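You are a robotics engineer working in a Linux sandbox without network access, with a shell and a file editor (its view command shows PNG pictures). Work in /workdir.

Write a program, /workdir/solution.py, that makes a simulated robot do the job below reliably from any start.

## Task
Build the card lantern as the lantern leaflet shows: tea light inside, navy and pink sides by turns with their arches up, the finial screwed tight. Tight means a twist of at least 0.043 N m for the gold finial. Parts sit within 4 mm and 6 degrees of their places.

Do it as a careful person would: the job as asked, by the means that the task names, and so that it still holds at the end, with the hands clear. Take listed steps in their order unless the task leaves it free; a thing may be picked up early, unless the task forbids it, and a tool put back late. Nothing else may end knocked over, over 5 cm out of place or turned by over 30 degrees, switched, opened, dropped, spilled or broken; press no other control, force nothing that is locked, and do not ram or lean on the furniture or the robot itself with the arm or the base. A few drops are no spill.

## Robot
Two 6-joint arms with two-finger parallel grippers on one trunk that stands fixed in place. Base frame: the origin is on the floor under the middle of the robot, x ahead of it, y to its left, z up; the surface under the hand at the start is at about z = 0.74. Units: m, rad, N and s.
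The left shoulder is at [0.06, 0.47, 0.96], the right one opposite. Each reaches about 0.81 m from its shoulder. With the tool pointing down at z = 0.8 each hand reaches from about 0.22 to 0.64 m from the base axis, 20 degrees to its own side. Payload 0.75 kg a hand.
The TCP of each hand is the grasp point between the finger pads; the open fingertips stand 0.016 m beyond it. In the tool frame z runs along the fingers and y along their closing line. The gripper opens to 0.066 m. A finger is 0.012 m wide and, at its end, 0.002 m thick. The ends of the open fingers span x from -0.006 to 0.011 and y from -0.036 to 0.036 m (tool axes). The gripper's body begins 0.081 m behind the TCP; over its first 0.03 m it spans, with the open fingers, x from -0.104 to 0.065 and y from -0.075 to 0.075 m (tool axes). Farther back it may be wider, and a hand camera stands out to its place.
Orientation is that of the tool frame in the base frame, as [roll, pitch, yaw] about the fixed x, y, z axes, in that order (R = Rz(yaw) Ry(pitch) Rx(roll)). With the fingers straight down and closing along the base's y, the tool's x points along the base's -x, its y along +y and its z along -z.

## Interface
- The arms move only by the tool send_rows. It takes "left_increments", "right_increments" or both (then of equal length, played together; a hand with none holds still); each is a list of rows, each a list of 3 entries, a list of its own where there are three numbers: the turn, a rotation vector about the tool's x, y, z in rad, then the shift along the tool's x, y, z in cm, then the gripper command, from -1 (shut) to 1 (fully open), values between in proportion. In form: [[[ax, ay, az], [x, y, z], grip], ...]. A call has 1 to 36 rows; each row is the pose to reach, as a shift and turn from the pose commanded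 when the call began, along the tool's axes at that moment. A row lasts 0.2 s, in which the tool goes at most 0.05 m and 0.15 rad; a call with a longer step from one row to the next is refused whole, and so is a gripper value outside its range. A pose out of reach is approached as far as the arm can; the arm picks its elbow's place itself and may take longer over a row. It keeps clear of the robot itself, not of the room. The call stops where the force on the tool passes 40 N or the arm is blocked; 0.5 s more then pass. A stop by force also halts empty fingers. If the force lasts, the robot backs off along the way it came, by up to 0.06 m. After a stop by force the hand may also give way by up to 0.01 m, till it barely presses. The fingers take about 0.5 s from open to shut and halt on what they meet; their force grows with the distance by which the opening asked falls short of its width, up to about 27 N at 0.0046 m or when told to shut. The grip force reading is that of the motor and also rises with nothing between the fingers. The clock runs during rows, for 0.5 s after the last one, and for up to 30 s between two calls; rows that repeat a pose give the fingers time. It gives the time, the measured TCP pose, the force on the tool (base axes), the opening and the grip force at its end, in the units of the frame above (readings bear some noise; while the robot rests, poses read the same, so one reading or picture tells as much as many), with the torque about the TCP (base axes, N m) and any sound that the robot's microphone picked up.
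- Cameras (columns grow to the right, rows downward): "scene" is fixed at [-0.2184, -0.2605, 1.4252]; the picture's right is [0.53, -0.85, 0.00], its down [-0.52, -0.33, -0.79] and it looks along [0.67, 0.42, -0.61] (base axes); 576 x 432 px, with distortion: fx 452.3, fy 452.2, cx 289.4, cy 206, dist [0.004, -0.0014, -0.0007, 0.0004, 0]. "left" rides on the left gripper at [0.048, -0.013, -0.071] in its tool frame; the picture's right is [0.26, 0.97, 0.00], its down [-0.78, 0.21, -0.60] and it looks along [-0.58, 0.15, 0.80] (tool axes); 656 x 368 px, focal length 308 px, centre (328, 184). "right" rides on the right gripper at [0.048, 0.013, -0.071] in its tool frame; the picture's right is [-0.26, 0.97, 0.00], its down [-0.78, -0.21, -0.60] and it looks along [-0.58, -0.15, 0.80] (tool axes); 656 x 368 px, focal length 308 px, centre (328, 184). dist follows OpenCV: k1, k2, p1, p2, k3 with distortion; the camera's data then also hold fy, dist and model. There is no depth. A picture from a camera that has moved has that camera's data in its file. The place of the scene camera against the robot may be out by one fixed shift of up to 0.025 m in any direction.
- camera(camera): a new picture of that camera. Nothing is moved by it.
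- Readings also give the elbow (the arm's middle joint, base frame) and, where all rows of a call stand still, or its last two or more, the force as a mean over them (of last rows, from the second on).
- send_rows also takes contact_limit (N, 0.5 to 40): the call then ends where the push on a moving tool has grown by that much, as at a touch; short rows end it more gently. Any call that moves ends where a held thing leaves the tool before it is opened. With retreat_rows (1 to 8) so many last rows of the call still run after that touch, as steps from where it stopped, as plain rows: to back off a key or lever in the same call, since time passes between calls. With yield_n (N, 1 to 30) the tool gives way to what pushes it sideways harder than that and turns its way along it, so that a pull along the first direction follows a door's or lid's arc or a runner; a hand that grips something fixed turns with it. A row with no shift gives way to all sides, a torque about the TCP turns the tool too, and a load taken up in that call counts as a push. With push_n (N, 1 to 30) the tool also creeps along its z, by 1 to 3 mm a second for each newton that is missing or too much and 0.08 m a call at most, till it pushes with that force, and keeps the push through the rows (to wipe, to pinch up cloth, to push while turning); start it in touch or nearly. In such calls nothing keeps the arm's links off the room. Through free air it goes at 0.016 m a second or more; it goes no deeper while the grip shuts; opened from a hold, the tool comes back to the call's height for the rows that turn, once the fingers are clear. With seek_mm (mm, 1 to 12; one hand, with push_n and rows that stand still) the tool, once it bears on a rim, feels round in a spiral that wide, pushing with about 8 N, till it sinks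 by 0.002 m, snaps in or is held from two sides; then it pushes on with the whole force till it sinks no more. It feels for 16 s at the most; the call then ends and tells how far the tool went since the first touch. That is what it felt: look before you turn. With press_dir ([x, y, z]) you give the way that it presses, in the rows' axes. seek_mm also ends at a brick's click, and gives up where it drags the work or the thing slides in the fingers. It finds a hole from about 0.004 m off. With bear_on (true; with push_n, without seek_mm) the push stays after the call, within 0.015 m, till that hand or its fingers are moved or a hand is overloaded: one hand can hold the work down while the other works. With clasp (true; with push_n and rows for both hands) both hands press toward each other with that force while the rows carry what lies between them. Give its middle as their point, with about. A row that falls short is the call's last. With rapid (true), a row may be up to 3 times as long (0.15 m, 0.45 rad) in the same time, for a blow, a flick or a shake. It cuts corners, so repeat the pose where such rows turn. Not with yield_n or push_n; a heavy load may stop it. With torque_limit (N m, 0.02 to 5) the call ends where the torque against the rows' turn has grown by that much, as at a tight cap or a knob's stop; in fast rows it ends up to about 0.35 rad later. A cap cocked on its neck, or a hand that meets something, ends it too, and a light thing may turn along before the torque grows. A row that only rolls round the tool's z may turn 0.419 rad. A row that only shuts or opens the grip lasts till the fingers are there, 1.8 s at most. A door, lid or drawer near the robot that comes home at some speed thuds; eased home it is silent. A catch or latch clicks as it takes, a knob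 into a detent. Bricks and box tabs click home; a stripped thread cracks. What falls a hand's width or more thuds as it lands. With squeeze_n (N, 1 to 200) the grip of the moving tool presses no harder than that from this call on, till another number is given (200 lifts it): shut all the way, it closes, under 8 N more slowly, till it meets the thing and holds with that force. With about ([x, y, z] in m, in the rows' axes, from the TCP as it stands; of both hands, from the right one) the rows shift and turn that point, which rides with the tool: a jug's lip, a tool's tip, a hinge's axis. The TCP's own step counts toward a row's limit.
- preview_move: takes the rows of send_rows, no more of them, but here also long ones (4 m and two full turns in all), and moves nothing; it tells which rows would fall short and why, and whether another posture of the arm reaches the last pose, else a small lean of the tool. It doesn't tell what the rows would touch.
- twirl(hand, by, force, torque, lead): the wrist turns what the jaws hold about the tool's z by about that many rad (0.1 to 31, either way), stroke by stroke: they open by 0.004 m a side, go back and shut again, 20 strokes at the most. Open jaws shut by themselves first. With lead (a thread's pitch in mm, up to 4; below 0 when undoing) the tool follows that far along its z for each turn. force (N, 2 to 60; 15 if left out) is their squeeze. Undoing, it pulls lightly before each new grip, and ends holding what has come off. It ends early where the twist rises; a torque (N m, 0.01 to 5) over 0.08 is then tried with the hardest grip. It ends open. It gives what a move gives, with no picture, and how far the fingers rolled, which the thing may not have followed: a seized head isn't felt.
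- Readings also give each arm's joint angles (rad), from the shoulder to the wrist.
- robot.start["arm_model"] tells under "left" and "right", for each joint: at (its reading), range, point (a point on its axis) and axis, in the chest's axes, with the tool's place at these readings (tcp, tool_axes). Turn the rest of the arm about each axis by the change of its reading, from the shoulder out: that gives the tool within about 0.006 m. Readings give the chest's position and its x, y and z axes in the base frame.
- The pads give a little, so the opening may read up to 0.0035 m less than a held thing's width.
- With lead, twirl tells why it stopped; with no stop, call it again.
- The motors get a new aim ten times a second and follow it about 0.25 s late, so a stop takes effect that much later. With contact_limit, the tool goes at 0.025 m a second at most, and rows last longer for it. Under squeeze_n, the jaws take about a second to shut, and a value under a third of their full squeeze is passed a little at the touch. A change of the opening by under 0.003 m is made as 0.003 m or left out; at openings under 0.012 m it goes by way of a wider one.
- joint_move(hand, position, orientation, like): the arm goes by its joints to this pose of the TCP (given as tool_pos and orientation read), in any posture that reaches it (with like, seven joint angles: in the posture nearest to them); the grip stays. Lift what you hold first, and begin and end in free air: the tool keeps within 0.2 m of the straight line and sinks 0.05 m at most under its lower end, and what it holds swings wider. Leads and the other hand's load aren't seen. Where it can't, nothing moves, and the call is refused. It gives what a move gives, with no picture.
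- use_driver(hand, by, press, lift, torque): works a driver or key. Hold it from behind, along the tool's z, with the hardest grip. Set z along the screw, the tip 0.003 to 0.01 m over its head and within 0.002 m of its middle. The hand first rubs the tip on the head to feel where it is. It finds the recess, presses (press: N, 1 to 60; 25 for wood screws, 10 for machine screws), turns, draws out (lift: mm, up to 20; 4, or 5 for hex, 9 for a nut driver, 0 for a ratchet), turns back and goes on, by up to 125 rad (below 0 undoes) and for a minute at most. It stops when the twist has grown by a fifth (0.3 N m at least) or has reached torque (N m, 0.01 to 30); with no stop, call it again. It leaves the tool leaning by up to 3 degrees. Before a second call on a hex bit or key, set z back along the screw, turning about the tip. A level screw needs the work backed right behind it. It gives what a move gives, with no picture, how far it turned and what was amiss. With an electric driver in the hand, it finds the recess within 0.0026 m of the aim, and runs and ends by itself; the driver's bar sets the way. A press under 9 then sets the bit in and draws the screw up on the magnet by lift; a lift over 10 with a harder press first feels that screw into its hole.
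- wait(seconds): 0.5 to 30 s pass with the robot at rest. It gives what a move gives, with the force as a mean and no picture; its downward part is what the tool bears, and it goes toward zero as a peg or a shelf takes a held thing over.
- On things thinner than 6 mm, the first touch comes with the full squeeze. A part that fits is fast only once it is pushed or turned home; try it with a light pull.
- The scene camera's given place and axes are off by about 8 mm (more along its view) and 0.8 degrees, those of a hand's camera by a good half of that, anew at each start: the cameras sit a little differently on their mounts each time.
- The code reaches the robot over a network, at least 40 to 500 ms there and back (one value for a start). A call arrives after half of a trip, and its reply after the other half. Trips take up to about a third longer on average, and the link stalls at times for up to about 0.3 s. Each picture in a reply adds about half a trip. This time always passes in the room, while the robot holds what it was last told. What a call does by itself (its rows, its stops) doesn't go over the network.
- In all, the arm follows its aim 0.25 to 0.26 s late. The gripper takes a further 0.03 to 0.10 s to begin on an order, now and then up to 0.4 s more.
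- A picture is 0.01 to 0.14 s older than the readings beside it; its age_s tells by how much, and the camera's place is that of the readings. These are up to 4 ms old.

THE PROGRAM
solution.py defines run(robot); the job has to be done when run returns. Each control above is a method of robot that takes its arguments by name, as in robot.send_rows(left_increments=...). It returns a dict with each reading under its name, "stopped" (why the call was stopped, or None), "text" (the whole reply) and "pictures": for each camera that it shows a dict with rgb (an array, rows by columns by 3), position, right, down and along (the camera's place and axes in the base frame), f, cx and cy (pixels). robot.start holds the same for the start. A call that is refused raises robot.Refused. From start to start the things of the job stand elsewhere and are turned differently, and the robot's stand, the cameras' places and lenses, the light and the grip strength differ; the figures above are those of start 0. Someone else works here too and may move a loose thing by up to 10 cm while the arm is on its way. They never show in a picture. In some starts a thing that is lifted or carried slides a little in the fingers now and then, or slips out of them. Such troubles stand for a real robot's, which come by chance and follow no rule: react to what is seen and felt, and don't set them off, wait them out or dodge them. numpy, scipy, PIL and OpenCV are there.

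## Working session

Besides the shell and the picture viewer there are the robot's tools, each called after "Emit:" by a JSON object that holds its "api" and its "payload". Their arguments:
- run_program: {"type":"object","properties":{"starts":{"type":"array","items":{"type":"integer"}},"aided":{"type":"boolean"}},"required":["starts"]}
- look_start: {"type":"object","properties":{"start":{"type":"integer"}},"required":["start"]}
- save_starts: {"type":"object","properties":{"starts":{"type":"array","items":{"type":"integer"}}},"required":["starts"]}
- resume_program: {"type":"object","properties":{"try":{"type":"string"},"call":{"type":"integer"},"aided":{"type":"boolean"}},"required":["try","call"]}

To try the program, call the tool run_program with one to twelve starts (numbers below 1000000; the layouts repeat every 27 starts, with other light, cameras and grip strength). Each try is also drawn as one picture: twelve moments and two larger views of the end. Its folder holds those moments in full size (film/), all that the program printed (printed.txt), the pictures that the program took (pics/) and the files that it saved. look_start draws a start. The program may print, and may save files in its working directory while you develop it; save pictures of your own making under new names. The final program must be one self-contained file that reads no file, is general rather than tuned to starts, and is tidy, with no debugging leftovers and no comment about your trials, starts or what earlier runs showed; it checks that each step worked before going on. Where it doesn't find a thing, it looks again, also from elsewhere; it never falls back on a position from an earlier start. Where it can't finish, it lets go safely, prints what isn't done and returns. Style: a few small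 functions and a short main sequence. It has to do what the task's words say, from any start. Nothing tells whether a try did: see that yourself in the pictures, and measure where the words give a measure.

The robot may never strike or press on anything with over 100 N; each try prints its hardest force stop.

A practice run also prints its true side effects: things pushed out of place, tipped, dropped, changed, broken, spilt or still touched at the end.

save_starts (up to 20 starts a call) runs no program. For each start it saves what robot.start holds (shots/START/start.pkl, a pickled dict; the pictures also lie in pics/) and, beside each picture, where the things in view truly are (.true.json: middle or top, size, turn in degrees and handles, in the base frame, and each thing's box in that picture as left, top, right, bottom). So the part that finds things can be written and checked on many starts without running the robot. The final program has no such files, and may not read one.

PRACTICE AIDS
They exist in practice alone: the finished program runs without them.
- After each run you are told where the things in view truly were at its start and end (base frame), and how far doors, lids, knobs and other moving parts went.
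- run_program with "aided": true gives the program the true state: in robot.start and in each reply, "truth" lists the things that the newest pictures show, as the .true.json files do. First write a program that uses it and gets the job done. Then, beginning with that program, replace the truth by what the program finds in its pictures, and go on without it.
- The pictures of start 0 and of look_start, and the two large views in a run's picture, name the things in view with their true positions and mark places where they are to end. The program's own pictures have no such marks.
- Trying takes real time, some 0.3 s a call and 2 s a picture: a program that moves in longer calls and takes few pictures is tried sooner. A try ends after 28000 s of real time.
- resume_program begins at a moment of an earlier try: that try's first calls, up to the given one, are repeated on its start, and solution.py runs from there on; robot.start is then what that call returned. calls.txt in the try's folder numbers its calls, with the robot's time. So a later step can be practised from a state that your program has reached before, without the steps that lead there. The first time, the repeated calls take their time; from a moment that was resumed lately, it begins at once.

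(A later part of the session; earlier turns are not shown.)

```bash
cd /workdir && cat src/6_hands.py src/7_steps.py
```

```text
# -------------------------------------------------------------------- handling

class Handling:
    """How a kind of part is handled.

    It has grasps with their costs, a symmetry, the fingers' width on it and round it, the height by which it is
    lifted from its rest, the heights between which it is led to its place, and the pairs of grasps for a handover.
    """

    def __init__(self, grasps, folds, width, opening, lift, heights=(0, 30), swaps=()):
        self.grasps, self.width, self.opening, self.lift = grasps, width, opening, lift
        self.turns, self.heights, self.swaps = [rz(2 * np.pi * k / folds) for k in range(folds)], heights, swaps


def pinch(point, azimuth, tilt):
    """The tool pose that has the middle of the pads at a point."""
    return shift(*point) @ pointing(azimuth, tilt) @ shift(z=-6)


def look(arm, thing=None, also=()):
    """Measures the board, the plinth, a thing and others in one picture; tells whether that thing was seen."""
    picture, world = arm.picture(), arm.world
    return {t: picture.measure(t) for t in dict.fromkeys([world.board, world.plinth, thing, *also]) if t}.get(thing)


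def jolted(thing, mm, degrees):
    """Allows for a loose thing's having slid."""
    thing.world.loosen(thing.index, doubt([mm, mm, 0], [0, 0, degrees]), 1)


def awkwardness(arm, room, T, opening, lift):
    """The cost of coming to a tool pose along the fingers and leaving it upward; infinite if it cannot be done."""
    q = arm.reach(T)
    ways = q is not None and [arm.line(T, end, q, 20) for end in (T @ shift(z=-40), shift(z=lift) @ T)]
    if not ways or not all(ways):
        return np.inf
    postures = [q, *ways[0], ways[1][-1]]
    gap = min(room.gap(Bulk(arm.parts(p, opening))) for p in postures)
    return max(strain(p) for p in postures) + max(8 - gap, 0) ** 2 / 12 if gap > 1.5 else np.inf


def options(arm, thing, T, way, lift):
    """For each grasp that works with the thing at T: its cost and the best turn of the thing."""
    room, found = surroundings(arm, [thing], False), {}
    for k, (G, extra) in enumerate(way.grasps):
        costs = [awkwardness(arm, room, T @ turn @ G, way.opening, lift) for turn in way.turns]
        if min(costs) < 12:
            found[k] = min(costs) + extra, way.turns[np.argmin(costs)]
    return found


def choose(world, things, goal, way):
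    """The cheapest plan for a goal on the plinth: the thing, and (arm, grasp, turn) at its rest and at the goal."""
    low, high = way.heights
    ends = [(arm, k, *found) for arm in world.arms for k, found in
            options(arm, things[0], world.plinth.pose() @ goal @ shift(z=low), way, high - low).items()]
    plans = [(cost + more + 2 * (arm is not last), thing, (arm, way.grasps[k][0], turn), (last, way.grasps[j][0], end))
             for arm, thing in product(world.arms, things)
             for k, (cost, turn) in options(arm, thing, thing.pose(), way, way.lift).items()
             for last, j, more, end in ends if (j == k if arm is last else (k, j) in way.swaps)]
    if not plans:
        raise Trouble(f'no way to take the {things[0].name}')
    trace('plan', min(plans, key=lambda p: p[0]), goal)
    return min(plans, key=lambda p: p[0])[1:]


def grab(arm, thing, G, width):
    """Shuts the fingers, which turns the thing flat between them, and checks the hold."""
    arm.fingers(0)
    trace('grab', thing.name, arm.opening)
    if not width - 4.5 < arm.opening < width + 2:
        raise Trouble(f'the {thing.name} is not between the fingers')
    error = untwist(inv(arm.pose()) @ thing.pose() @ G) * [1, 0, 1, 0, 1, 0]
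    arm.pads.attach(arm, EYE, doubt([1.5, 0.3, 1.5], [1, 2, 1]))
    thing.attach(arm.pads, twist(error) @ inv(G), doubt(0.05, 0.05))
    arm.held = thing


def overviews(arm):
    """Takes pictures of the board from several sides."""
    for azimuth, tilt, distance in ((30, 0, 300), (80, 10, 230), (-10, 5, 250), (50, 35, 230)):
        poses = [arm.world.board.pose() @ shift(-20, 60 * arm.sign) @ pointing(-azimuth * arm.sign, tilt)
                 @ shift(*-apply(HAND_CAMERA[arm.side], [0, 0, distance + far])) for far in (0, 40, 80)]
        for q in map(arm.reach, poses):
            if q is not None and surroundings(arm).gap(body(arm, q)) > 30:
                travel(arm, q)
                yield arm.picture()
                break


def find(arm, thing):
    """Searches for a thing that is not where it was, first from here and then from elsewhere."""
    def pictures():
        yield arm.picture()
        arm.fingers(66)
        arm.go(shift(z=70) @ arm.pose(), 20)
        yield arm.picture()
        for eye in (arm, partner(arm)):
            yield from overviews(eye)

    for picture in pictures():
        picture.measure(arm.world.plinth)
        if picture.spot(thing):
            return picture.measure(thing)
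    raise Trouble(f'the {thing.name} is nowhere to be seen')


def approach(world, things, goal, way):
    """Brings a hand before one of these things, wherever it lies by now, and gives the plan."""
    for _ in range(5):
        plan = thing, (arm, G, turn), _ = choose(world, things, goal, way)
        thing.turn(turn)
        expected = thing.pose()
        arm.fingers(way.opening)
        travel(arm, arm.reach(expected @ G @ shift(z=-40)))
        if not look(arm, thing):
            find(arm, thing)
        elif norm(stray(thing, expected)) < 15:
            return plan
    raise Trouble(f'the {things[0].name} is not seen well enough')


def hand_over(giver, G, way):
    """Passes the held thing to the other hand, which takes it from the opposite side."""
    world, thing, taker = giver.world, giver.held, partner(giver)
    room = Bulk(world.placed([thing]) + [(ROOM, world.board.pose())])

    def cost(T):
        postures = [(giver, giver.reach(T @ inv(giver.hold()) @ shift(z=-z))) for z in (0, 50)] + [
            (taker, taker.reach(T @ rz(np.pi) @ G @ shift(z=-z))) for z in (0, 50)]
        if any(q is None for _, q in postures):
            return np.inf
        return sum(strain(q) + 0.1 * norm(q[3:]) + max(30 - room.gap(body(arm, q)), 0) for arm, q in postures)

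    places = [shift(x, y, z) @ rz((yaw + 90 + 90 * giver.sign) * DEG)
              for x, y, z, yaw in product((330, 370, 410), (-50, 0, 50), (880, 930), (-15, 0, 15))]
    travel(giver, giver.reach(min(places, key=cost) @ inv(giver.hold())))
    inspect(giver, taker)
    thing.turn(rz(np.pi))
    taker.fingers(way.opening + 6)
    travel(taker, taker.reach(thing.pose() @ G @ shift(z=-50)), False)
    taker.go(thing.pose() @ G, 5)
    taker.settle(thing.pose() @ G, 1.2)
    grab(taker, thing, G, way.width)
    giver.held = None
    giver.fingers(way.opening + 6)
    giver.go(giver.pose() @ shift(z=-50), 6)


def fetch(world, things, goal, way):
    """Takes one of these things into the hand that is to set it; gives that arm and the goal turned to suit."""
    thing, (arm, G, _), (last, last_grasp, last_turn) = approach(world, things, goal, way)
    arm.go(thing.pose() @ G, 5)
    arm.settle(thing.pose() @ G, 1.5)
    grab(arm, thing, G, way.width)
    arm.go(shift(z=way.lift) @ arm.pose(), 3, free=False)
    jolted(world.board, 0.4, 0.07)
    if last is not arm:
        hand_over(arm, last_grasp, way)
    return last, goal @ last_turn


def inspect(arm, eye, also=(), clear=None):
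    """Measures anew how the thing lies in the fingers, with the hand's own camera or the other one."""
    for again, slip in enumerate((1, 3, 3)):
        if eye is not arm:
            station(eye, [arm.held, *also], clear, again)
        arm.world.loosen(arm.pads.index, slip * doubt([0.7, 0.1, 0.7], [0.3, 1.5, 0.3]), 1)
        if look(eye, arm.held, also=also):
            return
    raise Trouble(f'the {arm.held.name} is not seen in the fingers')


def guide(arm, steps, point=(0, 0, 0)):
    """Leads the held thing through (pose, force) steps; the force acts at a point of it."""
    hold, q, path = arm.hold(), arm.q, []
    for T, force in steps:
        q = arm.reach(T @ inv(hold), q)
        if q is None:
            raise Trouble(f'the {arm.side} arm cannot reach its aim')
        path.append(q + arm.exert(q, apply(hold, point), force))
    return arm.drive(path, not any(np.any(force) for _, force in steps))


def carry(arm, T, step=5., **options):
    return arm.go(T @ inv(arm.hold()), step, **options)


def release(arm, opening, goal, sigmas):
    """Relaxes, lets go of a thing that sits at its goal and draws back along the fingers."""
    world, thing = arm.world, arm.held
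    world.fuse(world.plinth, thing, goal, np.diag((sigmas + doubt([0.3, 0.3, 1], 0.5)) ** -2), np.zeros(6))
    arm.send([arm.chain.tool(arm.q - arm.chain.sag(arm.q))] * 2)
    thing.attach(world.plinth, goal, sigmas)
    arm.held = None
    arm.fingers(opening)
    arm.go(arm.pose() @ shift(z=-40), 5)

# ------------------------------------------------------------------- the steps

DOWN = np.array([0, 0, -1.])
BY_THE_SIDES = Handling([(pinch((0, 0, 15.5), 0, tilt) @ shift(z=-5), 0.02 * tilt) for tilt in (20, 30, 40)], 18, 37, 60, 40)
BY_THE_SHAFT = Handling([(pinch((-1.5, 0, height), azimuth, tilt), 0.08 * height + 0.01 * abs(tilt - 42))
                         for azimuth, height, tilt in product((90, 270), (38, 46, 58), (28, 35, 42, 50, 58, 66))],
                        3, 14, 26, 32)
BY_THE_TOP = Handling([(pinch((0, y, 92), 90, tilt), 0.01 * tilt + (y < 0)) for y in (6, -15) for tilt in range(20, 71, 10)],
                      2, 2, 14, 25, (30, 120), [(k, j) for k, j in product(range(6, 12), repeat=2) if k + j > 16])


def stray(thing, T, F=EYE):
    """How far a thing is from the pose T, in mm and degrees along the axes F of that pose."""
    return untwist(inv(T @ F) @ thing.pose() @ F) / doubt(1, 1)


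def feed(arm, T, force=2.):
    """Lowers the held thing to T in short stretches, so that it never presses hard."""
    height = stray(arm.held, T)[2]
    while height > -2:
        guide(arm, [(T @ shift(z=max(height - d, -1)), force * DOWN) for d in range(1, 6)])
        before, height = height, stray(arm.held, T)[2]
        trace(' feed', stray(arm.held, T))
        if height > before - 1 or height < 1:
            break
    return height


def set_tea_light(arm, goal):
    world, thing = arm.world, arm.held
    travel(arm, arm.reach(world.plinth.pose() @ goal @ shift(z=25) @ inv(arm.hold()) @ shift(z=-20)))
    inspect(arm, arm)
    T = world.plinth.pose() @ goal
    carry(arm, T @ shift(z=9))
    trace(' hover', stray(thing, T))
    guide(arm, [(T @ shift(z=h), 0 * DOWN) for h in (7, 5.5)]
          + [(T @ shift(*xy, 4), DOWN) for xy in np.r_[ngon(1.3, 8), [[0, 0]]]])
    trace(' stir', stray(thing, T))
    feed(arm, T, 1.)
    jolted(world.plinth, 1.5, 1)
    release(arm, 60, goal, doubt([0.7, 0.7, 2], [3, 3, 0.1]))
    look(arm, thing)
    trace(' free', stray(thing, world.plinth.pose() @ goal))


def set_post(arm, goal):
    """Dips the leaning post's low corner into the socket, pushes it into the socket's corner and stands it up."""
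    world, post = arm.world, arm.held
    F = max((rz(a * DEG) for a in (60, 180, 300)), key=lambda R: abs((arm.hold() @ R)[1, 0]))

    def at(u, v, h, lean=11.):
        return world.plinth.pose() @ goal @ F @ shift(u, v, h) @ ry(lean * DEG) @ inv(F)

    def where():
        trace(' at', stray(post, at(0, 0, 0, 0), F))
        return stray(post, at(0, 0, 0, 0), F)

    for _ in range(4):
        travel(arm, arm.reach(at(-4.5, 0, 26) @ inv(arm.hold()) @ shift(z=-25)))
        inspect(arm, arm)
        carry(arm, at(-4.5, 0, 21), 4)
        ahead = (at(0, 0, 0, 0) @ F)[:3, 0]
        guide(arm, [(at(-4.5, 0, h), f * DOWN) for h, f in ((19, 0), (17, 0), (15.5, 0), (14.5, 0), (14, 0.6), (14, 1.5))]
              + [(at(u, 0, 13.5), 1.5 * DOWN) for u in (-3, -1.5, 0)])
        for push in (0.8, 1.5, 2.3):
            u, v, h = where()[:3]
            if u > 1.8 or h < 11:
                break
            guide(arm, [(at(0, v, 13), 1.5 * DOWN + push * ahead) for v in (0, 1, 1, 0, -1, -1, 0)])
        u = where()[0]
        guide(arm, [(at(u, 0, 13 - 4 * f, 11 * (1 - f)), 2.5 * DOWN + (1 - f) * ahead) for f in np.linspace(0, 1, 10)])
        jolted(world.plinth, 3, 2.5)
        if where()[2] < 10.5 and feed(arm, world.board.pose() @ goal) < 3:
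            release(arm, 26, goal, doubt([0.2, 0.2, 0.3], [1.5, 1.5, 2]))
            look(arm, post)
            trace(' free', stray(post, world.plinth.pose() @ goal), fmt(world.plinth.local()))
            return
        arm.go(shift(z=22) @ arm.pose(), 3, free=False)
    raise Trouble('a post does not go into its socket')
```

```bash
cd /workdir && cat dev/harness.py dev/e0.py dev/e5.py dev/e6.py dev/e7.py dev/e8.py
```

```text
# ---- development harness
import pickle, time, os, glob, sys
np.set_printoptions(precision=2, suppress=True, linewidth=170)
DEV = type('D', (), dict(n=0, t=0., pics=[], world=None, verbose=True, calls=0, last=None, spent={}))
T0 = time.time()
def P(*a): print('[%d %.0fs]' % (DEV.calls, DEV.t), *a, flush=True)
def fmt(T):
    v = untwist(T); return '%s%s' % (v[:3].round(2), (v[3:] / DEG).round(2))
class Spy:
    def __init__(s, robot): s._r = robot; s.start = robot.start; s.Refused = robot.Refused
    def __getattr__(s, name):
        f = getattr(s._r, name)
        def g(**kw):
            DEV.calls += 1
            t = time.time(); r = f(**kw); DEV.spent[name] = DEV.spent.get(name, 0) + time.time() - t; DEV.t = r.get('time', DEV.t); DEV.last = {**(DEV.last or {}), **r}
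            return r
        return g
    def __reduce__(s): return (dict, ())
def overlay(pic):
    im = pic.drawn if hasattr(pic, 'drawn') else cv2.resize(pic.rgb.astype('uint8')[:, :, ::-1], None, fx=2, fy=2, interpolation=cv2.INTER_CUBIC)
    back = inv(pic.camera.pose())
    for t in pic.done[-1:]:
        for p in pic.lens.visible(t.shape, back @ t.pose(), pic.others(t), 5.)[2]:
            cv2.circle(im, (int(round(2 * p[0] + 0.5)), int(round(2 * p[1] + 0.5))), 1, (0, 0, 255), -1)
    return im
def flush_pic():
    if DEV.pics:
        pic, name = DEV.pics.pop()
        im = pic.drawn
        cv2.imwrite(name, im[::-1, ::-1] if im.shape[1] == 1312 else im, [cv2.IMWRITE_JPEG_QUALITY, 88])
_measure = Picture.measure
def measure(pic, thing, *a, **k):
    if not hasattr(pic, 'done'):
        flush_pic(); pic.done = []; DEV.n += 1; pic.tag = 'v%04d' % DEV.calls; DEV.pics.append((pic, pic.tag + '.jpg'))
        pickle.dump((pic.world, pic.camera, pic.rgb.astype('uint8'), pic.lens), open(pic.tag + '.pkl', 'wb'))
    ok = _measure(pic, thing, *a, **k)
    pic.done.append(thing); pic.drawn = overlay(pic)
    return ok
Picture.measure = measure
def trace(kind, *a):
    if kind == 'fit':
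        pic, thing, share, T, S, fit = a
        if fit and share > 0:
            d = untwist(inv(T) @ fit[0])
            P('  fit', getattr(pic.camera.parent, 'side', 'scene')[0], thing.name, '%.2f m%.0f' % (share, d @ np.linalg.solve(S + 1e-12 * np.eye(6), d)), fmt(inv(T) @ fit[0]))
    elif kind == 'reply':
        arm, r = a
        odd = [k for k in r if not k.startswith(('left_', 'right_', 'chest')) and k not in ('stopped', 'text', 'time', 'pictures', 'truth') and 'joints allow' not in k]
        if r.get('stopped') or odd: P('  reply', arm.side, r.get('stopped'), {k: r[k] for k in odd})
    elif kind == 'route': pass
    elif kind == 'plan':
        c, thing, (a1, G1, t1), (a2, G2, t2) = a[0]
        d = lambda T: 'az %.0f tilt %.0f' % (np.arctan2(T[1, 2], T[0, 2]) / DEG, np.arccos(-T[2, 2]) / DEG)
        P('PLAN %.1f' % c, thing.name, a1.side, G1[:3, 3].round(), d(thing.pose() @ t1 @ G1), '->', a2.side, G2[:3, 3].round(), d(a[1] @ t2 @ G2))
    elif kind == 'spread': P('  spread', a[0].name, '%.2f' % a[1])
    else: P(kind, *a)
def checkpoint(obj, name):
    pickle.dump((obj, DEV.calls), open('cp_%s_%.2f.pkl' % (name, DEV.t), 'wb')); P('CHECKPOINT', name, 'wall %.0f cpu %.0f' % (time.time() - T0, time.process_time()), {k: round(v) for k, v in DEV.spent.items()})
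def restore(robot):
    t = robot.start['time']
    if t == 0: return None
    def dist(f):
        if abs(float(f[:-4].split('_')[-1]) - t) > 1.5: return 9
        w = pickle.load(open(f, 'rb'))[0]
        return round(sum(np.abs(a.q - np.array(robot.start[a.side + '_joint angles'])[[0, 1, 3, 4, 5, 6]] * a.mirror()).max() for a in w.arms), 3) + abs(float(f[:-4].split('_')[-1]) - t) / 100
    f = min(sorted(glob.glob('/workdir/runs/*/cp_*.pkl'), reverse=True), key=dist)
    w, DEV.calls = pickle.load(open(f, 'rb')); DEV.t = t; P('restored', f, dist(f))
    for a in w.arms: a.robot = robot; a.read(robot.start)
    for th in w.things: th.shape = globals()[{'tea': 'TEA_LIGHT'}.get(th.name, th.name.rstrip('012345').upper())]
    w.posts = named(w, 'post'); w.cards = named(w, 'card'); w.ring, w.roof, w.tea, w.finial = [named(w, n)[0] for n in ('ring', 'roof', 'tea', 'finial')]
    if t > 100: jolted(w.plinth, 1.5, 1)
    return w
_me = type(sys)('lantern'); _me.__dict__.update(globals()); sys.modules['lantern'] = _me
for _k, _v in list(globals().items()):
    if isinstance(_v, type) and _v.__module__ == __name__: _v.__module__ = 'lantern'
def scene(robot):
    w=World(); arms={s:Arm(w,robot,s) for s in('left','right')}
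    tr={t['name']:t for t in robot.start['truth']}
    y0=1000*tr['crown ring']['centre'][1]-205
    board=Thing(w,'board',BOARD,None,shift(502,y0,750),doubt([3,3,3],[.1,.1,.5]))
    w.board=board; w.plinth=Thing(w,'plinth',PLINTH,board,EYE,doubt([.3,.3,.05],[.02,.02,.2]))
    for k,T in enumerate(STAND): Thing(w,f'post{k}',POST,board,T,doubt([.3,.3,.1],[1,1,2]))
    for k,T in enumerate(RACK): Thing(w,f'card{k}',CARD,board,T@ry(-1.3*DEG),doubt([.5,1,.1],[.2,1.5,1]))
    Thing(w,'ring',RING,board,RING_REST,doubt([1,1,.2],[.2,.2,1]))
    for n,s,k in(('roof',ROOF,'lantern roof'),('tea',TEA_LIGHT,'battery tea light'),('finial',FINIAL,'gold finial')):
        c=tr[k]['centre']; Thing(w,n,s,board,shift(1000*c[0]-502,1000*c[1]-y0)@rz((tr[k]['yaw']-30)*DEG*(n=='roof')),doubt([2,2,.2],[.2,.2,3]))
    return w
def named(w,s): return [t for t in w.things if t.name.startswith(s)]
def setup(robot):
    w=scene(robot); arms={a.side:a for a in w.arms}; board=w.board
    for a in arms.values():
        if not a.exact: a.jump(a.q)
    for a in arms.values(): travel(a,home(a),False)
    for a in arms.values():
        for az,tilt,d in((30,0,300),(80,10,230),(-10,5,250),(50,35,230)):
            for far in (0,40,80):
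                T=board.pose()@shift(0,40*a.sign)@pointing(-az*a.sign,tilt)@shift(*-apply(HAND_CAMERA[a.side],[0,0,d+far]))
                q=a.reach(T)
                if q is not None and surroundings(a).gap(body(a,q))>30:
                    travel(a,q); look(a); break
        travel(a,home(a)); sd=np.sqrt(np.diag(w.P))
        P('off',w.x[a.offset]/DEG,sd[a.offset]/DEG,'mount',w.x[a.camera.index]/doubt(1,1),sd[a.camera.index]/doubt(1,1))
    return w
REPEAT=3
def set_card(arm,goal):
    w,card,eye=arm.world,arm.held,partner(arm)
    A,B=[min(w.posts,key=lambda p:norm(p.local()[:3,3]-apply(goal,[0,y,0]))) for y in(26,-26)]
    side=lambda:w.plinth.pose()@goal
    def at(n,e,h,psi): return side()@shift(n,e,h)@rz(psi*DEG)@shift(0,-23,0)
    def groove(p,h):
        T=inv(side())@p.pose(); c=apply(T,[0,0,h+14]); return c[:2]-[0,5.5*np.sign(c[1])]
    def shaken():
        for p in (A,B): w.loosen(p.index,doubt([.15,.15,.05],[1.8,1.8,1.5]))
        jolted(w.plinth,.5,.3)
    def watch(tag):
        shaken()
        w.loosen(arm.pads.index, doubt([0.2, 0.05, 0.2], [0.2, .5, 0.2]), 1)
        look(eye,card,(A,B)); return show(tag)
    def show(tag):
        T=inv(side())@card.pose()
        a,b=apply(T,[[0,23,0],[0,-23,0]]); ga,gb=groove(A,a[2]),groove(B,b[2])
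        P(tag,'A',a.round(1),'gA',ga.round(1),'B',b[:2].round(1),'gB',gb.round(1),'GAP %.1f'%(ga[1]-gb[1]),'rot',(untwist(T)[3:]/DEG).round(1),'pl',(untwist(w.plinth.local())[[0,1,5]]/[1,1,DEG]).round(1))
        return ga[1]-gb[1]
    o=1 if goal[:2,0]@goal[:2,3]>0 else -1
    s=min((o,-o),key=lambda s:strain(arm.reach(at(0,27,122,22*s)@inv(arm.hold())))+0.3*(s!=o))
    Y=22*s
    travel(arm,arm.reach(at(0,16,122,Y)@inv(arm.hold())))
    clear=Bulk([part for h in(120,70,30) for part in arm.parts(arm.reach(at(0,23,h,0)@inv(arm.hold())))]+arm.parts())
    shaken()
    inspect(arm,eye,(A,B),clear); show('hover')
    Z=0*DOWN
    def rock(h0,h1,cycles):
        guide(arm,[(side()@shift(z=-7)@ry(min(2.8/(h+7),3*DEG)*np.sin(2*np.pi*cycles*f))@shift(z=h+7),Z) for f in np.linspace(0,1,int(14*cycles)+1)[1:] for h in[h0+(h1-h0)*f]]+[(side()@shift(z=h1),Z)])
    for rep in range(REPEAT):
        n0=groove(A,95)[0]
        if rep: carry(arm,at(0,16,122,Y),5)
        carry(arm,at(n0-s,min(16,groove(A,107)[1]-4),95,Y),3)
        guide(arm,[(at(n0-s,e,95,Y),Z) for e in np.linspace(17,25,6)]+[(at(n0+n*s,25.5,95,Y),Z) for n in np.linspace(-.5,2,4)]
              +[(at(n0+2*s*y/Y,27,95,y),Z) for y in np.linspace(Y,0,9)]+[(at(n0*(1-f),27-4*f,95-5*f,0),Z) for f in np.linspace(0,1,4)]); watch('door')
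        rock(90,52,1); watch('mid')
        for k in range(3):
            rock(52,30,1.5)
            if watch('low')<42.3: break
            rock(30,52,1)
        else: P('STUCK'); return
        if rep<REPEAT-1: carry(arm,at(0,23,120,0),6)
    release(arm,14,goal,doubt([.3,.5,12],[1,1,1]))
    shaken(); look(eye,card,(A,B)); show('free')
def run(robot):
    robot=Spy(robot); w=restore(robot)
    try:
        L,R=w.arms; L.robot=R.robot=robot
        for k in(5,3,1,0,2,4)[sum(c.parent is w.plinth for c in w.cards):]:
            if L.held or R.held:
                arm=L if L.held else R; goal=min((SIDES[k]@t for t in BY_THE_TOP.turns),key=lambda g:strain(arm.reach(w.plinth.pose()@g@shift(z=60)@inv(arm.hold()))))
            else:
                arm,goal=fetch(w,[c for c in w.cards[1-k%2::2] if c.parent is w.board],SIDES[k],BY_THE_TOP)
                checkpoint(w,'held')
            set_card(arm,goal)
            if arm.held: break
            checkpoint(w,'card')
    finally: flush_pic()
def deep(point,az,tilt):
    "tool pose whose lowest fingertip corner is at the point's height"
    return pinch(np.add(point,[0,0,10*np.cos(tilt*DEG)+5.5*np.sin(tilt*DEG)]),az,tilt)
BY_THE_WALL=Handling([(deep((44.15,-4*np.sin(az*DEG),-2.5),az,t),0.01*t) for az in(90,270) for t in(20,30,40,50,58,66)],6,29.5,42,30,(0,30))
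BY_THE_BOSS=Handling([(deep((0,-3,39.5),90,t),0.01*t) for t in(20,30,40,50,60,70)],6,25.8,42,30,(0,30))
def press_home(w,card):
    seat=w.plinth.pose()@card.rest
    plans=[(awkwardness(arm,surroundings(arm,[card],False),T,0,35),arm,T) for arm in w.arms for az in(-30,0,30,150,180,210) for t in(45,55,65)
        for T in[seat@shift(z=100)@pointing(az,t)@shift(-7.5,0,-8)]]
    c,arm,T=min(plans,key=lambda p:p[0]); P('press',c,arm.side,fmt(T))
    arm.fingers(0); h=stray(card,seat)[2]
    travel(arm,arm.reach(shift(z=h+15)@T))
    qs=arm.line(arm.pose(),T,arm.q,2)
    arm.drive([q+arm.exert(q,[7.5,0,8],2*DOWN*(k==len(qs)-1)) for k,q in enumerate(qs)]+[qs[-1]+arm.exert(qs[-1],[7.5,0,8],2*DOWN)],False)
    P('pressed',(arm.pose()-T)[:3,3])
    arm.go(shift(z=30)@arm.pose(),6,free=False)
    card.attach(w.plinth,card.rest,doubt([.3,.5,6],1))
    return partner(arm)
def tops(w):
    return np.array([apply(inv(w.plinth.pose())@p.pose(),[0,0,121])[:2]-p.rest[:2,3] for p in w.posts])
def shaken(w,d=.8):
    for p in w.posts: w.loosen(p.index,doubt([.15,.15,.05],[d,d,1.5]))
    jolted(w.plinth,.5,.3)
def set_ring(arm,goal):
    w,ring,eye=arm.world,arm.held,partner(arm)
    T=lambda:w.plinth.pose()@goal
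    travel(arm,arm.reach(T()@shift(z=32)@inv(arm.hold())))
    shaken(w)
    clear=Bulk([part for h in(0,15,30) for part in arm.parts(arm.reach(T()@shift(z=h)@inv(arm.hold())))])
    inspect(arm,eye,w.posts,clear); P('eye',stray(ring,T()),tops(w).ravel())
    carry(arm,T()@shift(z=15),3)
    def watch(tag):
        shaken(w); w.loosen(arm.pads.index,doubt(.2,[.2,1,.2]),1); look(eye,ring,w.posts); P(tag,stray(ring,T()),tops(w).ravel(),fmt(arm.pads.local()),fmt(w.plinth.local()))
        return stray(ring,T())
    watch('hover'); checkpoint(w,'ringhover')
    for h in(12,10): carry(arm,T()@shift(z=h),1); P('near',stray(ring,T()))
    guide(arm,[(T()@shift(z=h),DOWN*(h<8)) for h in(8.5,7.5,6.5,5.5,4.5,4.5)])
    for r in(1.5,3,4.5,0):
        s=watch('touch')
        if s[2]<5 and norm(s[3:5])<1.5 or not r: break
        guide(arm,[(T()@shift(*xy,5),DOWN) for xy in np.r_[ngon(r,12),ngon(r,12)[:1],[[0,0]]]])
    if s[2]<5:
        feed(arm,T(),1.5); watch('fed')
        release(arm,42,goal,doubt([1,1,2],[1,1,1])); shaken(w); look(eye,ring,w.posts); P('free',stray(ring,T()))
def set_roof(arm,goal):
    w,roof,eye=arm.world,arm.held,partner(arm)
    T=lambda:w.ring.pose()@inv(w.ring.rest)@goal
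    travel(arm,arm.reach(T()@shift(z=32)@inv(arm.hold())))
    inspect(arm,arm,[w.ring]); P('own',stray(roof,T()))
    clear=Bulk([part for h in(0,15,30) for part in arm.parts(arm.reach(T()@shift(z=h)@inv(arm.hold())))])
    inspect(arm,eye,[w.ring],clear); P('eye',stray(roof,T()))
    carry(arm,T()@shift(z=16),3)
    def watch(tag):
        jolted(w.plinth,.5,.3); jolted(w.ring,1,.5); w.loosen(arm.pads.index,doubt(.2,[.2,1,.2]),1); look(eye,roof,[w.ring]); P(tag,stray(roof,T()),fmt(arm.pads.local()),fmt(w.plinth.local()))
        return stray(roof,T())
    watch('hover'); checkpoint(w,'roofhover')
    for h in(13,11): carry(arm,T()@shift(z=h),1); P('near',stray(roof,T()))
    guide(arm,[(T()@shift(z=h),DOWN*(h<8)) for h in(9.5,8.5,7.5,6.5,5.5,5.5)])
    for r in(1.5,3,4.5,0):
        s=watch('touch')
        if s[2]<6 and norm(s[3:5])<1.5 or not r: break
        guide(arm,[(T()@shift(*xy,6),DOWN) for xy in np.r_[ngon(r,12),ngon(r,12)[:1],[[0,0]]]])
    if s[2]<6:
        feed(arm,T(),1.5); watch('fed')
        release(arm,42,goal,doubt([1,1,2],[1,1,1])); look(eye,roof,[w.ring]); P('free',stray(roof,T()))
def run(robot):
    robot=Spy(robot); w=restore(robot)
    try:
        L,R=w.arms; L.robot=R.robot=robot
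        for c in w.cards:
            if stray(c,w.plinth.pose()@c.rest)[2]>3:
                eye=press_home(w,c); station(eye,[c]); shaken(w); look(eye,c,w.posts); P('card',stray(c,w.plinth.pose()@c.rest),tops(w).ravel()); checkpoint(w,'cards')
        if w.ring.parent is w.board:
            arm,goal=fetch(w,[w.ring],shift(z=118),BY_THE_WALL); set_ring(arm,goal)
            if arm.held: return
            checkpoint(w,'ring')
        if w.roof.parent is w.board:
            arm,goal=fetch(w,[w.roof],shift(z=116.5),BY_THE_BOSS); set_roof(arm,goal)
            if arm.held: return
            checkpoint(w,'roof')
        for el in(0,1,1):
            station(R,[w.finial],None,el); look(R,w.finial,[w.roof])
    finally: flush_pic()
def deep(point,az,tilt):
    return pinch(np.add(point,[0,0,10*np.cos(tilt*DEG)+5.5*np.sin(tilt*DEG)]),az,tilt)
BY_THE_BARREL=Handling([(deep((0,0,3),0,t)@shift(z=-1),0.05*abs(t-40)) for t in(30,40,50,60)],18,22,40,30,(0,25))
def mom(arm):
    r=DEV.last; return 'Mz %.3f F %s grip %.1f/%.1f roll %.1f'%(np.dot(r[arm.side+'_moment'],arm.pose()[:3,2]),r[arm.side+'_contact_force'],arm.opening,r[arm.side+'_grip_force'],1000*(arm.q-arm.chain.solve(arm.command,arm.q))[5])

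def engage(arm,goal):
    w,fin=arm.world,arm.held
    at=lambda a,h:w.roof.pose()@inv(w.roof.rest)@goal@shift(z=h)@rz(a*DEG)
    az=[a for a in range(-180,180,5) if strain(arm.reach(at(a,4)@inv(arm.hold())))<2]
    a0,a1=max(az),min(az); P('az',a0,a1,len(az))
    def watch(tag,a):
        jolted(w.plinth,.5,.5); w.loosen(w.roof.index,doubt([1,1,.3],[.3,.3,1]),1); w.loosen(arm.pads.index,doubt(.2,[.2,.5,.2]),1)
        look(arm,fin,[w.roof]); P(tag,stray(fin,at(a,0)),fmt(w.roof.local()@inv(w.roof.rest)),fmt(w.plinth.local()))
        return stray(fin,at(a,0))
    for h in(12,10.5): carry(arm,at(a0,h),1); P('near',stray(fin,at(a0,0)))
    guide(arm,[(at(a0,h),DOWN*(h<8)) for h in(9.5,8.5,7.5,6.5,6,6)])
    h=watch('touch',a0)[2]
    guide(arm,[(at(a,h-.5),1.5*DOWN) for a in np.linspace(a0,a1,int((a0-a1)/7.5)+2)]); P(mom(arm))
    h=watch('turned',a1)[2]
    w.fin=dict(G=inv(arm.hold()),a0=a0,a1=a1,goal=goal,side=arm.side)
    fin.attach(w.roof,inv(w.roof.rest)@goal,doubt([.1,.1,6],[.5,.5,.1])); arm.held=None; w.x[fin.index[2]]=h
def strokes(w,arm):
    fin,eye=w.finial,partner(arm); G,a0,a1,goal=[w.fin[k] for k in('G','a0','a1','goal')]
    def swing(a,b,force):
        h=w.x[fin.index[2]]; q=arm.q; path=[]
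        for x in np.linspace(a,b,int(abs(a-b)/7.5)+2)[1:]:
            q=arm.reach(w.plinth.pose()@goal@shift(z=h)@rz(x*DEG)@G,q); path.append(q+arm.exert(q,[0,0,8],force*DOWN))
        arm.drive(path,not force)
    def relaxed(both):
        jolted(w.plinth,1,2); w.loosen(w.roof.index,doubt([1,1,.3],[.3,.3,2]),1); w.loosen(fin.index,doubt([0,0,.5],0),1)
        if both: look(eye,w.roof,[fin])
        look(arm,w.roof,[fin]); P('H %.2f'%w.x[fin.index[2]],fmt(w.roof.local()@inv(w.roof.rest)),fmt(w.plinth.local()))
    a=a1
    for k in range(30):
        arm.fingers(36); swing(a,a0,0)
        if k%2==0 or w.x[fin.index[2]]<1.5: relaxed(w.x[fin.index[2]]<1.5)
        if w.x[fin.index[2]]<.8: break
        arm.fingers(0); swing(a0,a1,1.); a=a1; P(mom(arm))
    checkpoint(w,'low')
    for k in range(9):
        arm.fingers(0,squeeze_n=8); m=(a0+a1)/2
        swing(a0,m,1.); P(mom(arm)); swing(m,a1,1.); P(mom(arm)); look(eye,w.roof); P('held',fmt(w.roof.local()@inv(w.roof.rest)))
        arm.fingers(36); swing(a1,a0,0); relaxed(1)
        if abs(untwist(w.plinth.local())[5])>15*DEG: break
        if k>3: break
    checkpoint(w,'soft')
def run(robot):
    robot=Spy(robot); w=restore(robot)
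    try:
        L,R=w.arms; L.robot=R.robot=robot
        if R.held: engage(R,shift(z=118+BOSS_TOP)@rz(80*DEG))
        strokes(w,R)
    finally: flush_pic()
def deep(point,az,tilt):
    return pinch(np.add(point,[0,0,10*np.cos(tilt*DEG)+5.5*np.sin(tilt*DEG)]),az,tilt)
BY_THE_BARREL=Handling([(deep((0,0,3),0,t)@shift(z=-1),0.05*abs(t-40)) for t in(30,40,50,60)],18,22,40,30,(0,25))
def mom(arm):
    r=DEV.last; return 'Mz %.3f F %s grip %.1f/%.1f roll %.1f'%(np.dot(r[arm.side+'_moment'],arm.pose()[:3,2]),r[arm.side+'_contact_force'],arm.opening,r[arm.side+'_grip_force'],1000*(arm.q-arm.chain.solve(arm.command,arm.q))[5])


def yaws():
    t={x['name']:x.get('yaw') for x in DEV.last.get('truth',[])}
    return 'fin %s roof %s ring %s plinth %s'%tuple(t.get(k) for k in('gold finial','lantern roof','crown ring','lantern plinth'))
def run(robot):
    robot=Spy(robot); w=restore(robot)
    try:
        L,R=w.arms; L.robot=R.robot=robot; arm=R
        fin,eye=w.finial,partner(arm); G,a0,a1,goal=[w.fin[k] for k in('G','a0','a1','goal')]
        def swing(a,b,force,step=7.5,**o):
            h=w.x[fin.index[2]]; q=arm.q; path=[]
            for x in np.linspace(a,b,int(abs(a-b)/step)+2)[1:]:
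                q=arm.reach(shift(*w.plinth.pose()[:3,3])@goal@shift(z=h)@rz(x*DEG)@G,q); path.append(q+arm.exert(q,[0,0,8],force*DOWN))
            r=arm.drive(path,not force,**o)
            return untwist(inv(w.plinth.pose()@goal)@arm.pose()@inv(G))[5]/DEG,r
        def relaxed():
            jolted(w.plinth,1,6); w.loosen(w.roof.index,doubt([1,1,.3],[.3,.3,2]),1); w.loosen(fin.index,doubt([0,0,.5],0),1)
            look(eye,w.roof,[fin]); P('H %.2f'%w.x[fin.index[2]],fmt(w.plinth.local()),yaws())
        def gauge():
            rs=[robot.wait(seconds=.5) for _ in range(3)]
            return np.array([np.dot(r['right_moment'],arm.pose()[:3,2]) for r in rs]).round(3).tolist(),np.array([r['right_moment'][2] for r in rs]).tolist()
        def roofyaw():
            jolted(w.plinth,.5,5); w.loosen(w.roof.index,doubt([1,1,.3],[.3,.3,1]),1); look(arm,w.roof)
            return untwist(inv(w.board.pose()@w.roof.rest)@w.roof.pose())[5]/DEG
        arm.fingers(0); swing(a0,a1,1); arm.fingers(36); swing(a1,a0,0)
        def segments(force,n,limit=None):
            arm.fingers(0); a=a0; y0=None
            for k in range(n):
                swing(a,a-12,force,4,**({'torque_limit':limit} if limit else {})); a-=12
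                y=roofyaw(); y0=y if y0 is None else y0
                P('SEG',force,a,'yaw %.1f'%y,mom(arm),yaws(),gauge())
                if y<y0-12: break
            arm.fingers(36); swing(a,a0,0); P('relaxed',roofyaw(),yaws()); return y<y0-12
        if not segments(4,8): segments(4,8)
        segments(9,3)
    finally: flush_pic()
```

```bash
cd /workdir && cat dev/ld.py dev/zo.py dev/syn.py dev/jp.py dev/lg.sh && ls runs && ls shots/0 shots/0/pics && cat runs/038*/printed.txt | cut -c1-260 | grep -v fit | head -60
```

```text
import sys,pickle,glob,time; sys.path.insert(0,'/workdir/dev')
import core; sys.modules['lantern']=core
from core import *
np.set_printoptions(precision=2,suppress=True,linewidth=170)
def fmt(T):
    v = untwist(T); return '%s%s' % (v[:3].round(2), (v[3:] / DEG).round(2))
def cp(pat): return pickle.load(open(sorted(glob.glob('/workdir/runs/'+pat))[-1],'rb'))[0]
def pic(pat):
    w,cam,rgb,lens=pickle.load(open(sorted(glob.glob('/workdir/runs/'+pat))[-1],'rb'))
    return Picture(cam,dict(rgb=rgb,f=lens.focal,cx=lens.centre[0]+.5,cy=lens.centre[1]+.5))
from ld import *
def refresh(w):
    for th in w.things: th.shape = globals()[{'tea': 'TEA_LIGHT'}.get(th.name, th.name.rstrip('012345').upper())]
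def named(w,s): return [t for t in w.things if t.name.startswith(s)]
def zoom(p,t,size=600,gain=1.3,pad=12):
    back=inv(p.camera.pose()); px=p.lens.visible(t.shape,back@t.pose(),p.others(t),3.)[2]
    c=(px.min(0)+px.max(0))/2; r=(px.max(0)-px.min(0)).max()/2+pad; k=size/2/r
    M=np.array([[-k,0,size/2+k*c[0]],[0,-k,size/2+k*c[1]]])
    im=np.ascontiguousarray(cv2.warpAffine(np.clip(p.rgb*gain,0,255),M,(size,size),flags=cv2.INTER_CUBIC).clip(0,255).astype('uint8')[:,:,::-1])
    for q in px@M[:,:2].T+M[:,2]: cv2.circle(im,(int(round(q[0])),int(round(q[1]))),1,(0,0,255),-1)
    return im
def sheet(ims,cols):
    while len(ims)%cols: ims.append(0*ims[0])
    cv2.imwrite('/workdir/dev/a.png',np.vstack([np.hstack(ims[i:i+cols]) for i in range(0,len(ims),cols)]))
from ld import *
def synth(y0):
    class Rb: start=pickle.load(open('/workdir/shots/0/start.pkl','rb'))
    w=World(); [Arm(w,Rb,s) for s in('left','right')]
    board=w.board=Thing(w,'board',BOARD,None,shift(502,y0,750),doubt(1,1)); w.plinth=Thing(w,'plinth',PLINTH,board,EYE,doubt(1,1))
    for k,T in enumerate(STAND): Thing(w,f'post{k}',POST,board,T,doubt(1,1))
    for k,T in enumerate(RACK): Thing(w,f'card{k}',CARD,board,T@ry(-1.3*DEG),doubt(1,1))
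    Thing(w,'ring',RING,board,RING_REST,doubt(1,1)); Thing(w,'roof',ROOF,board,shift(-110,-180),doubt(1,1)); Thing(w,'tea',TEA_LIGHT,board,shift(0,0,13),doubt(1,1)); Thing(w,'finial',FINIAL,board,shift(-100,-50),doubt(1,1))
    for a in w.arms: a.q=home(a)
    return w
def named(w,s): return [t for t in w.things if t.name.startswith(s)]
import sys,cv2,glob,numpy as np
run=glob.glob('/workdir/runs/%s*'%sys.argv[1])[0]; sc=float(sys.argv[2]); cols=int(sys.argv[3]); ims=[]
for a in sys.argv[4:]:
    v=[int(x) for x in a.split(',')]; im=cv2.imread(run+'/v%04d.jpg'%v[0])
    if len(v)>1: im=im[v[2]:v[2]+v[4],v[1]:v[1]+v[3]]
    im=cv2.resize(im,None,fx=sc,fy=sc,interpolation=cv2.INTER_AREA if sc<1 else cv2.INTER_CUBIC); cv2.putText(im,str(v[0]),(5,20),0,.6,(0,255,255),2); ims.append(im)
h,w=max(i.shape[0] for i in ims),max(i.shape[1] for i in ims)
ims=[np.pad(i,((0,h-i.shape[0]),(0,w-i.shape[1]),(0,0))) for i in ims]
while len(ims)%cols: ims.append(np.zeros_like(ims[0]))
cv2.imwrite('/workdir/dev/a.png',np.vstack([np.hstack(ims[i:i+cols]) for i in range(0,len(ims),cols)]))
#!/bin/bash
d=$(ls -d /workdir/runs/* | tail -1); grep -v "${2:-fit . board}" $d/printed.txt | sed 's/  */ /g' | head -${1:-100}
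003_start0
004_start0
005_start0
005_start1
006_start0
007_start0
008_start0
009_start0
010_start0
011_start0
012_start0
013_start0
014_start0
015_start0
016_start0
017_start0
018_start0
019_start0
020_start0
021_start0
022_start0
023_start0
024_start0
025_start0
026_start0
027_start0
028_start0
029_start0
030_start0
031_start0
032_start0
033_start0
034_start0
035_start0
036_start0
037_start0
038_start0
shots/0:
pics
start.pkl

shots/0/pics:
000_left.json
000_left.png
000_left.true.json
000_right.json
000_right.png
000_right.true.json
000_scene.json
000_scene.png
000_scene.true.json
[534 1219s] restored /workdir/runs/036_start0/cp_low_1218.50.pkl 0.013999999999999999
[544 1234s] SEG 4 8 yaw -5.0 Mz 0.017 F [13.5, 10.7, 5.4] grip 21.1/26.7 roll -0.0 fin 177.0 roof 85.0 ring 147.0 plinth -92.0 ([0.038, 0.091, 0.042], [0.15, 0.1, 0.13])
[549 1240s] SEG 4 -4 yaw -4.6 Mz 0.014 F [11.9, 9.4, 4.5] grip 21.1/26.2 roll 4.3 fin 165.0 roof 85.0 ring 148.0 plinth -92.0 ([-0.042, 0.047, 0.012], [0.12, 0.04, 0.06])
[554 1244s] SEG 4 -16 yaw -4.5 Mz 0.063 F [11.3, 8.8, 3.4] grip 21.1/27.1 roll -9.6 fin 153.0 roof 85.0 ring 148.0 plinth -92.0 ([0.047, 0.036, 0.043], [0.08, 0.09, 0.07])
[559 1250s] SEG 4 -28 yaw -4.8 Mz 0.065 F [10.0, 9.6, 3.1] grip 21.1/26.9 roll -10.7 fin 142.0 roof 85.0 ring 147.0 plinth -92.0 ([0.048, 0.042, 0.062], [-0.01, 0.01, -0.03])
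[564 1254s] SEG 4 -40 yaw -4.5 Mz 0.096 F [-7.7, -9.4, 6.0] grip 21.1/27.1 roll -2.0 fin 129.0 roof 85.0 ring 148.0 plinth -92.0 ([0.087, 0.073, 0.083], [0.02, 0.02, 0.01])
[569 1260s] SEG 4 -52 yaw -4.6 Mz -0.022 F [-7.7, -8.4, 5.5] grip 21.1/26.7 roll 7.9 fin 117.0 roof 85.0 ring 148.0 plinth -92.0 ([-0.016, -0.074, -0.056], [0.1, 0.13, 0.1])
[574 1265s] SEG 4 -64 yaw -4.5 Mz 0.049 F [-8.0, -10.2, 6.0] grip 21.1/27.1 roll -2.9 fin 105.0 roof 85.0 ring 148.0 plinth -92.0 ([0.019, -0.006, -0.006], [0.1, 0.11, 0.12])
[579 1270s] SEG 4 -76 yaw -4.3 Mz 0.059 F [-8.4, -10.8, 6.1] grip 21.1/27.4 roll -1.5 fin 93.0 roof 85.0 ring 148.0 plinth -92.0 ([0.005, 0.052, 0.013], [0.15, 0.12, 0.13])
[582 1274s] relaxed -4.6808839828143265 fin 94.0 roof 85.0 ring 148.0 plinth -92.0
[588 1281s] SEG 4 8 yaw -4.8 Mz 0.063 F [12.8, 10.5, 5.7] grip 20.8/26.7 roll 3.0 fin 80.0 roof 85.0 ring 147.0 plinth -92.0 ([0.048, 0.047, 0.077], [-0.02, -0.06, -0.09])
[593 1286s] SEG 4 -4 yaw -5.9 Mz 0.030 F [11.1, 8.2, 5.6] grip 20.8/27.0 roll -7.3 fin 69.0 roof 84.0 ring 146.0 plinth -92.0 ([0.043, 0.038, 0.056], [0.11, 0.12, 0.09])
[598 1291s] SEG 4 -16 yaw -7.3 Mz -0.129 F [10.7, 9.0, 4.4] grip 21.1/26.6 roll -23.6 fin 60.0 roof 82.0 ring 145.0 plinth -92.0 ([-0.074, -0.038, -0.05], [0.15, 0.11, 0.1])
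[603 1296s] SEG 4 -28 yaw -7.6 Mz 0.016 F [9.9, 8.5, 4.3] grip 20.8/26.5 roll -13.6 fin 59.0 roof 82.0 ring 145.0 plinth -92.0 ([0.043, 0.048, 0.089], [0.04, 0.05, 0.0])
[608 1301s] SEG 4 -40 yaw -8.2 Mz -0.187 F [-7.3, -9.1, 6.7] grip 20.8/26.8 roll -23.1 fin 59.0 roof 81.0 ring 144.0 plinth -93.0 ([-0.158, -0.149, -0.147], [0.29, 0.24, 0.21])
[613 1306s] SEG 4 -52 yaw -8.5 Mz -0.080 F [-5.1, -7.8, 6.5] grip 21.1/27.0 roll -20.2 fin 59.0 roof 81.0 ring 144.0 plinth -93.0 ([-0.147, -0.075, -0.088], [0.26, 0.21, 0.21])
[618 1311s] SEG 4 -64 yaw -8.6 Mz -0.113 F [1.5, 0.9, 7.5] grip 20.8/27.6 roll -17.1 fin 58.0 roof 81.0 ring 144.0 plinth -93.0 ([-0.039, -0.098, -0.066], [0.03, 0.08, 0.04])
[623 1316s] SEG 4 -76 yaw -13.0 Mz -0.267 F [-7.2, -12.1, 5.0] grip 20.8/27.2 roll -27.9 fin 54.0 roof 76.0 ring 139.0 plinth -97.0 ([-0.219, -0.225, -0.23], [0.41, 0.4, 0.4])
[626 1321s] relaxed -9.532992135589547 fin 58.0 roof 80.0 ring 143.0 plinth -97.0
[632 1327s] SEG 9 8 yaw -12.4 Mz -0.079 F [9.1, 7.4, 12.5] grip 21.1/27.1 roll -20.0 fin 55.0 roof 77.0 ring 140.0 plinth -98.0 ([-0.133, -0.106, -0.156], [0.22, 0.17, 0.21])
[637 1332s] SEG 9 -4 yaw -12.5 Mz 0.006 F [8.8, 7.2, 10.3] grip 20.8/26.6 roll -18.5 fin 55.0 roof 77.0 ring 140.0 plinth -98.0 ([0.031, 0.042, 0.007], [0.16, 0.14, 0.16])
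[642 1338s] SEG 9 -16 yaw -13.5 Mz -0.110 F [6.6, 5.6, 10.1] grip 20.8/27.3 roll -22.5 fin 53.0 roof 76.0 ring 139.0 plinth -98.0 ([-0.067, -0.084, -0.101], [0.32, 0.32, 0.32])
[645 1340s] relaxed -10.518673643694335 fin 57.0 roof 79.0 ring 142.0 plinth -98.0
```

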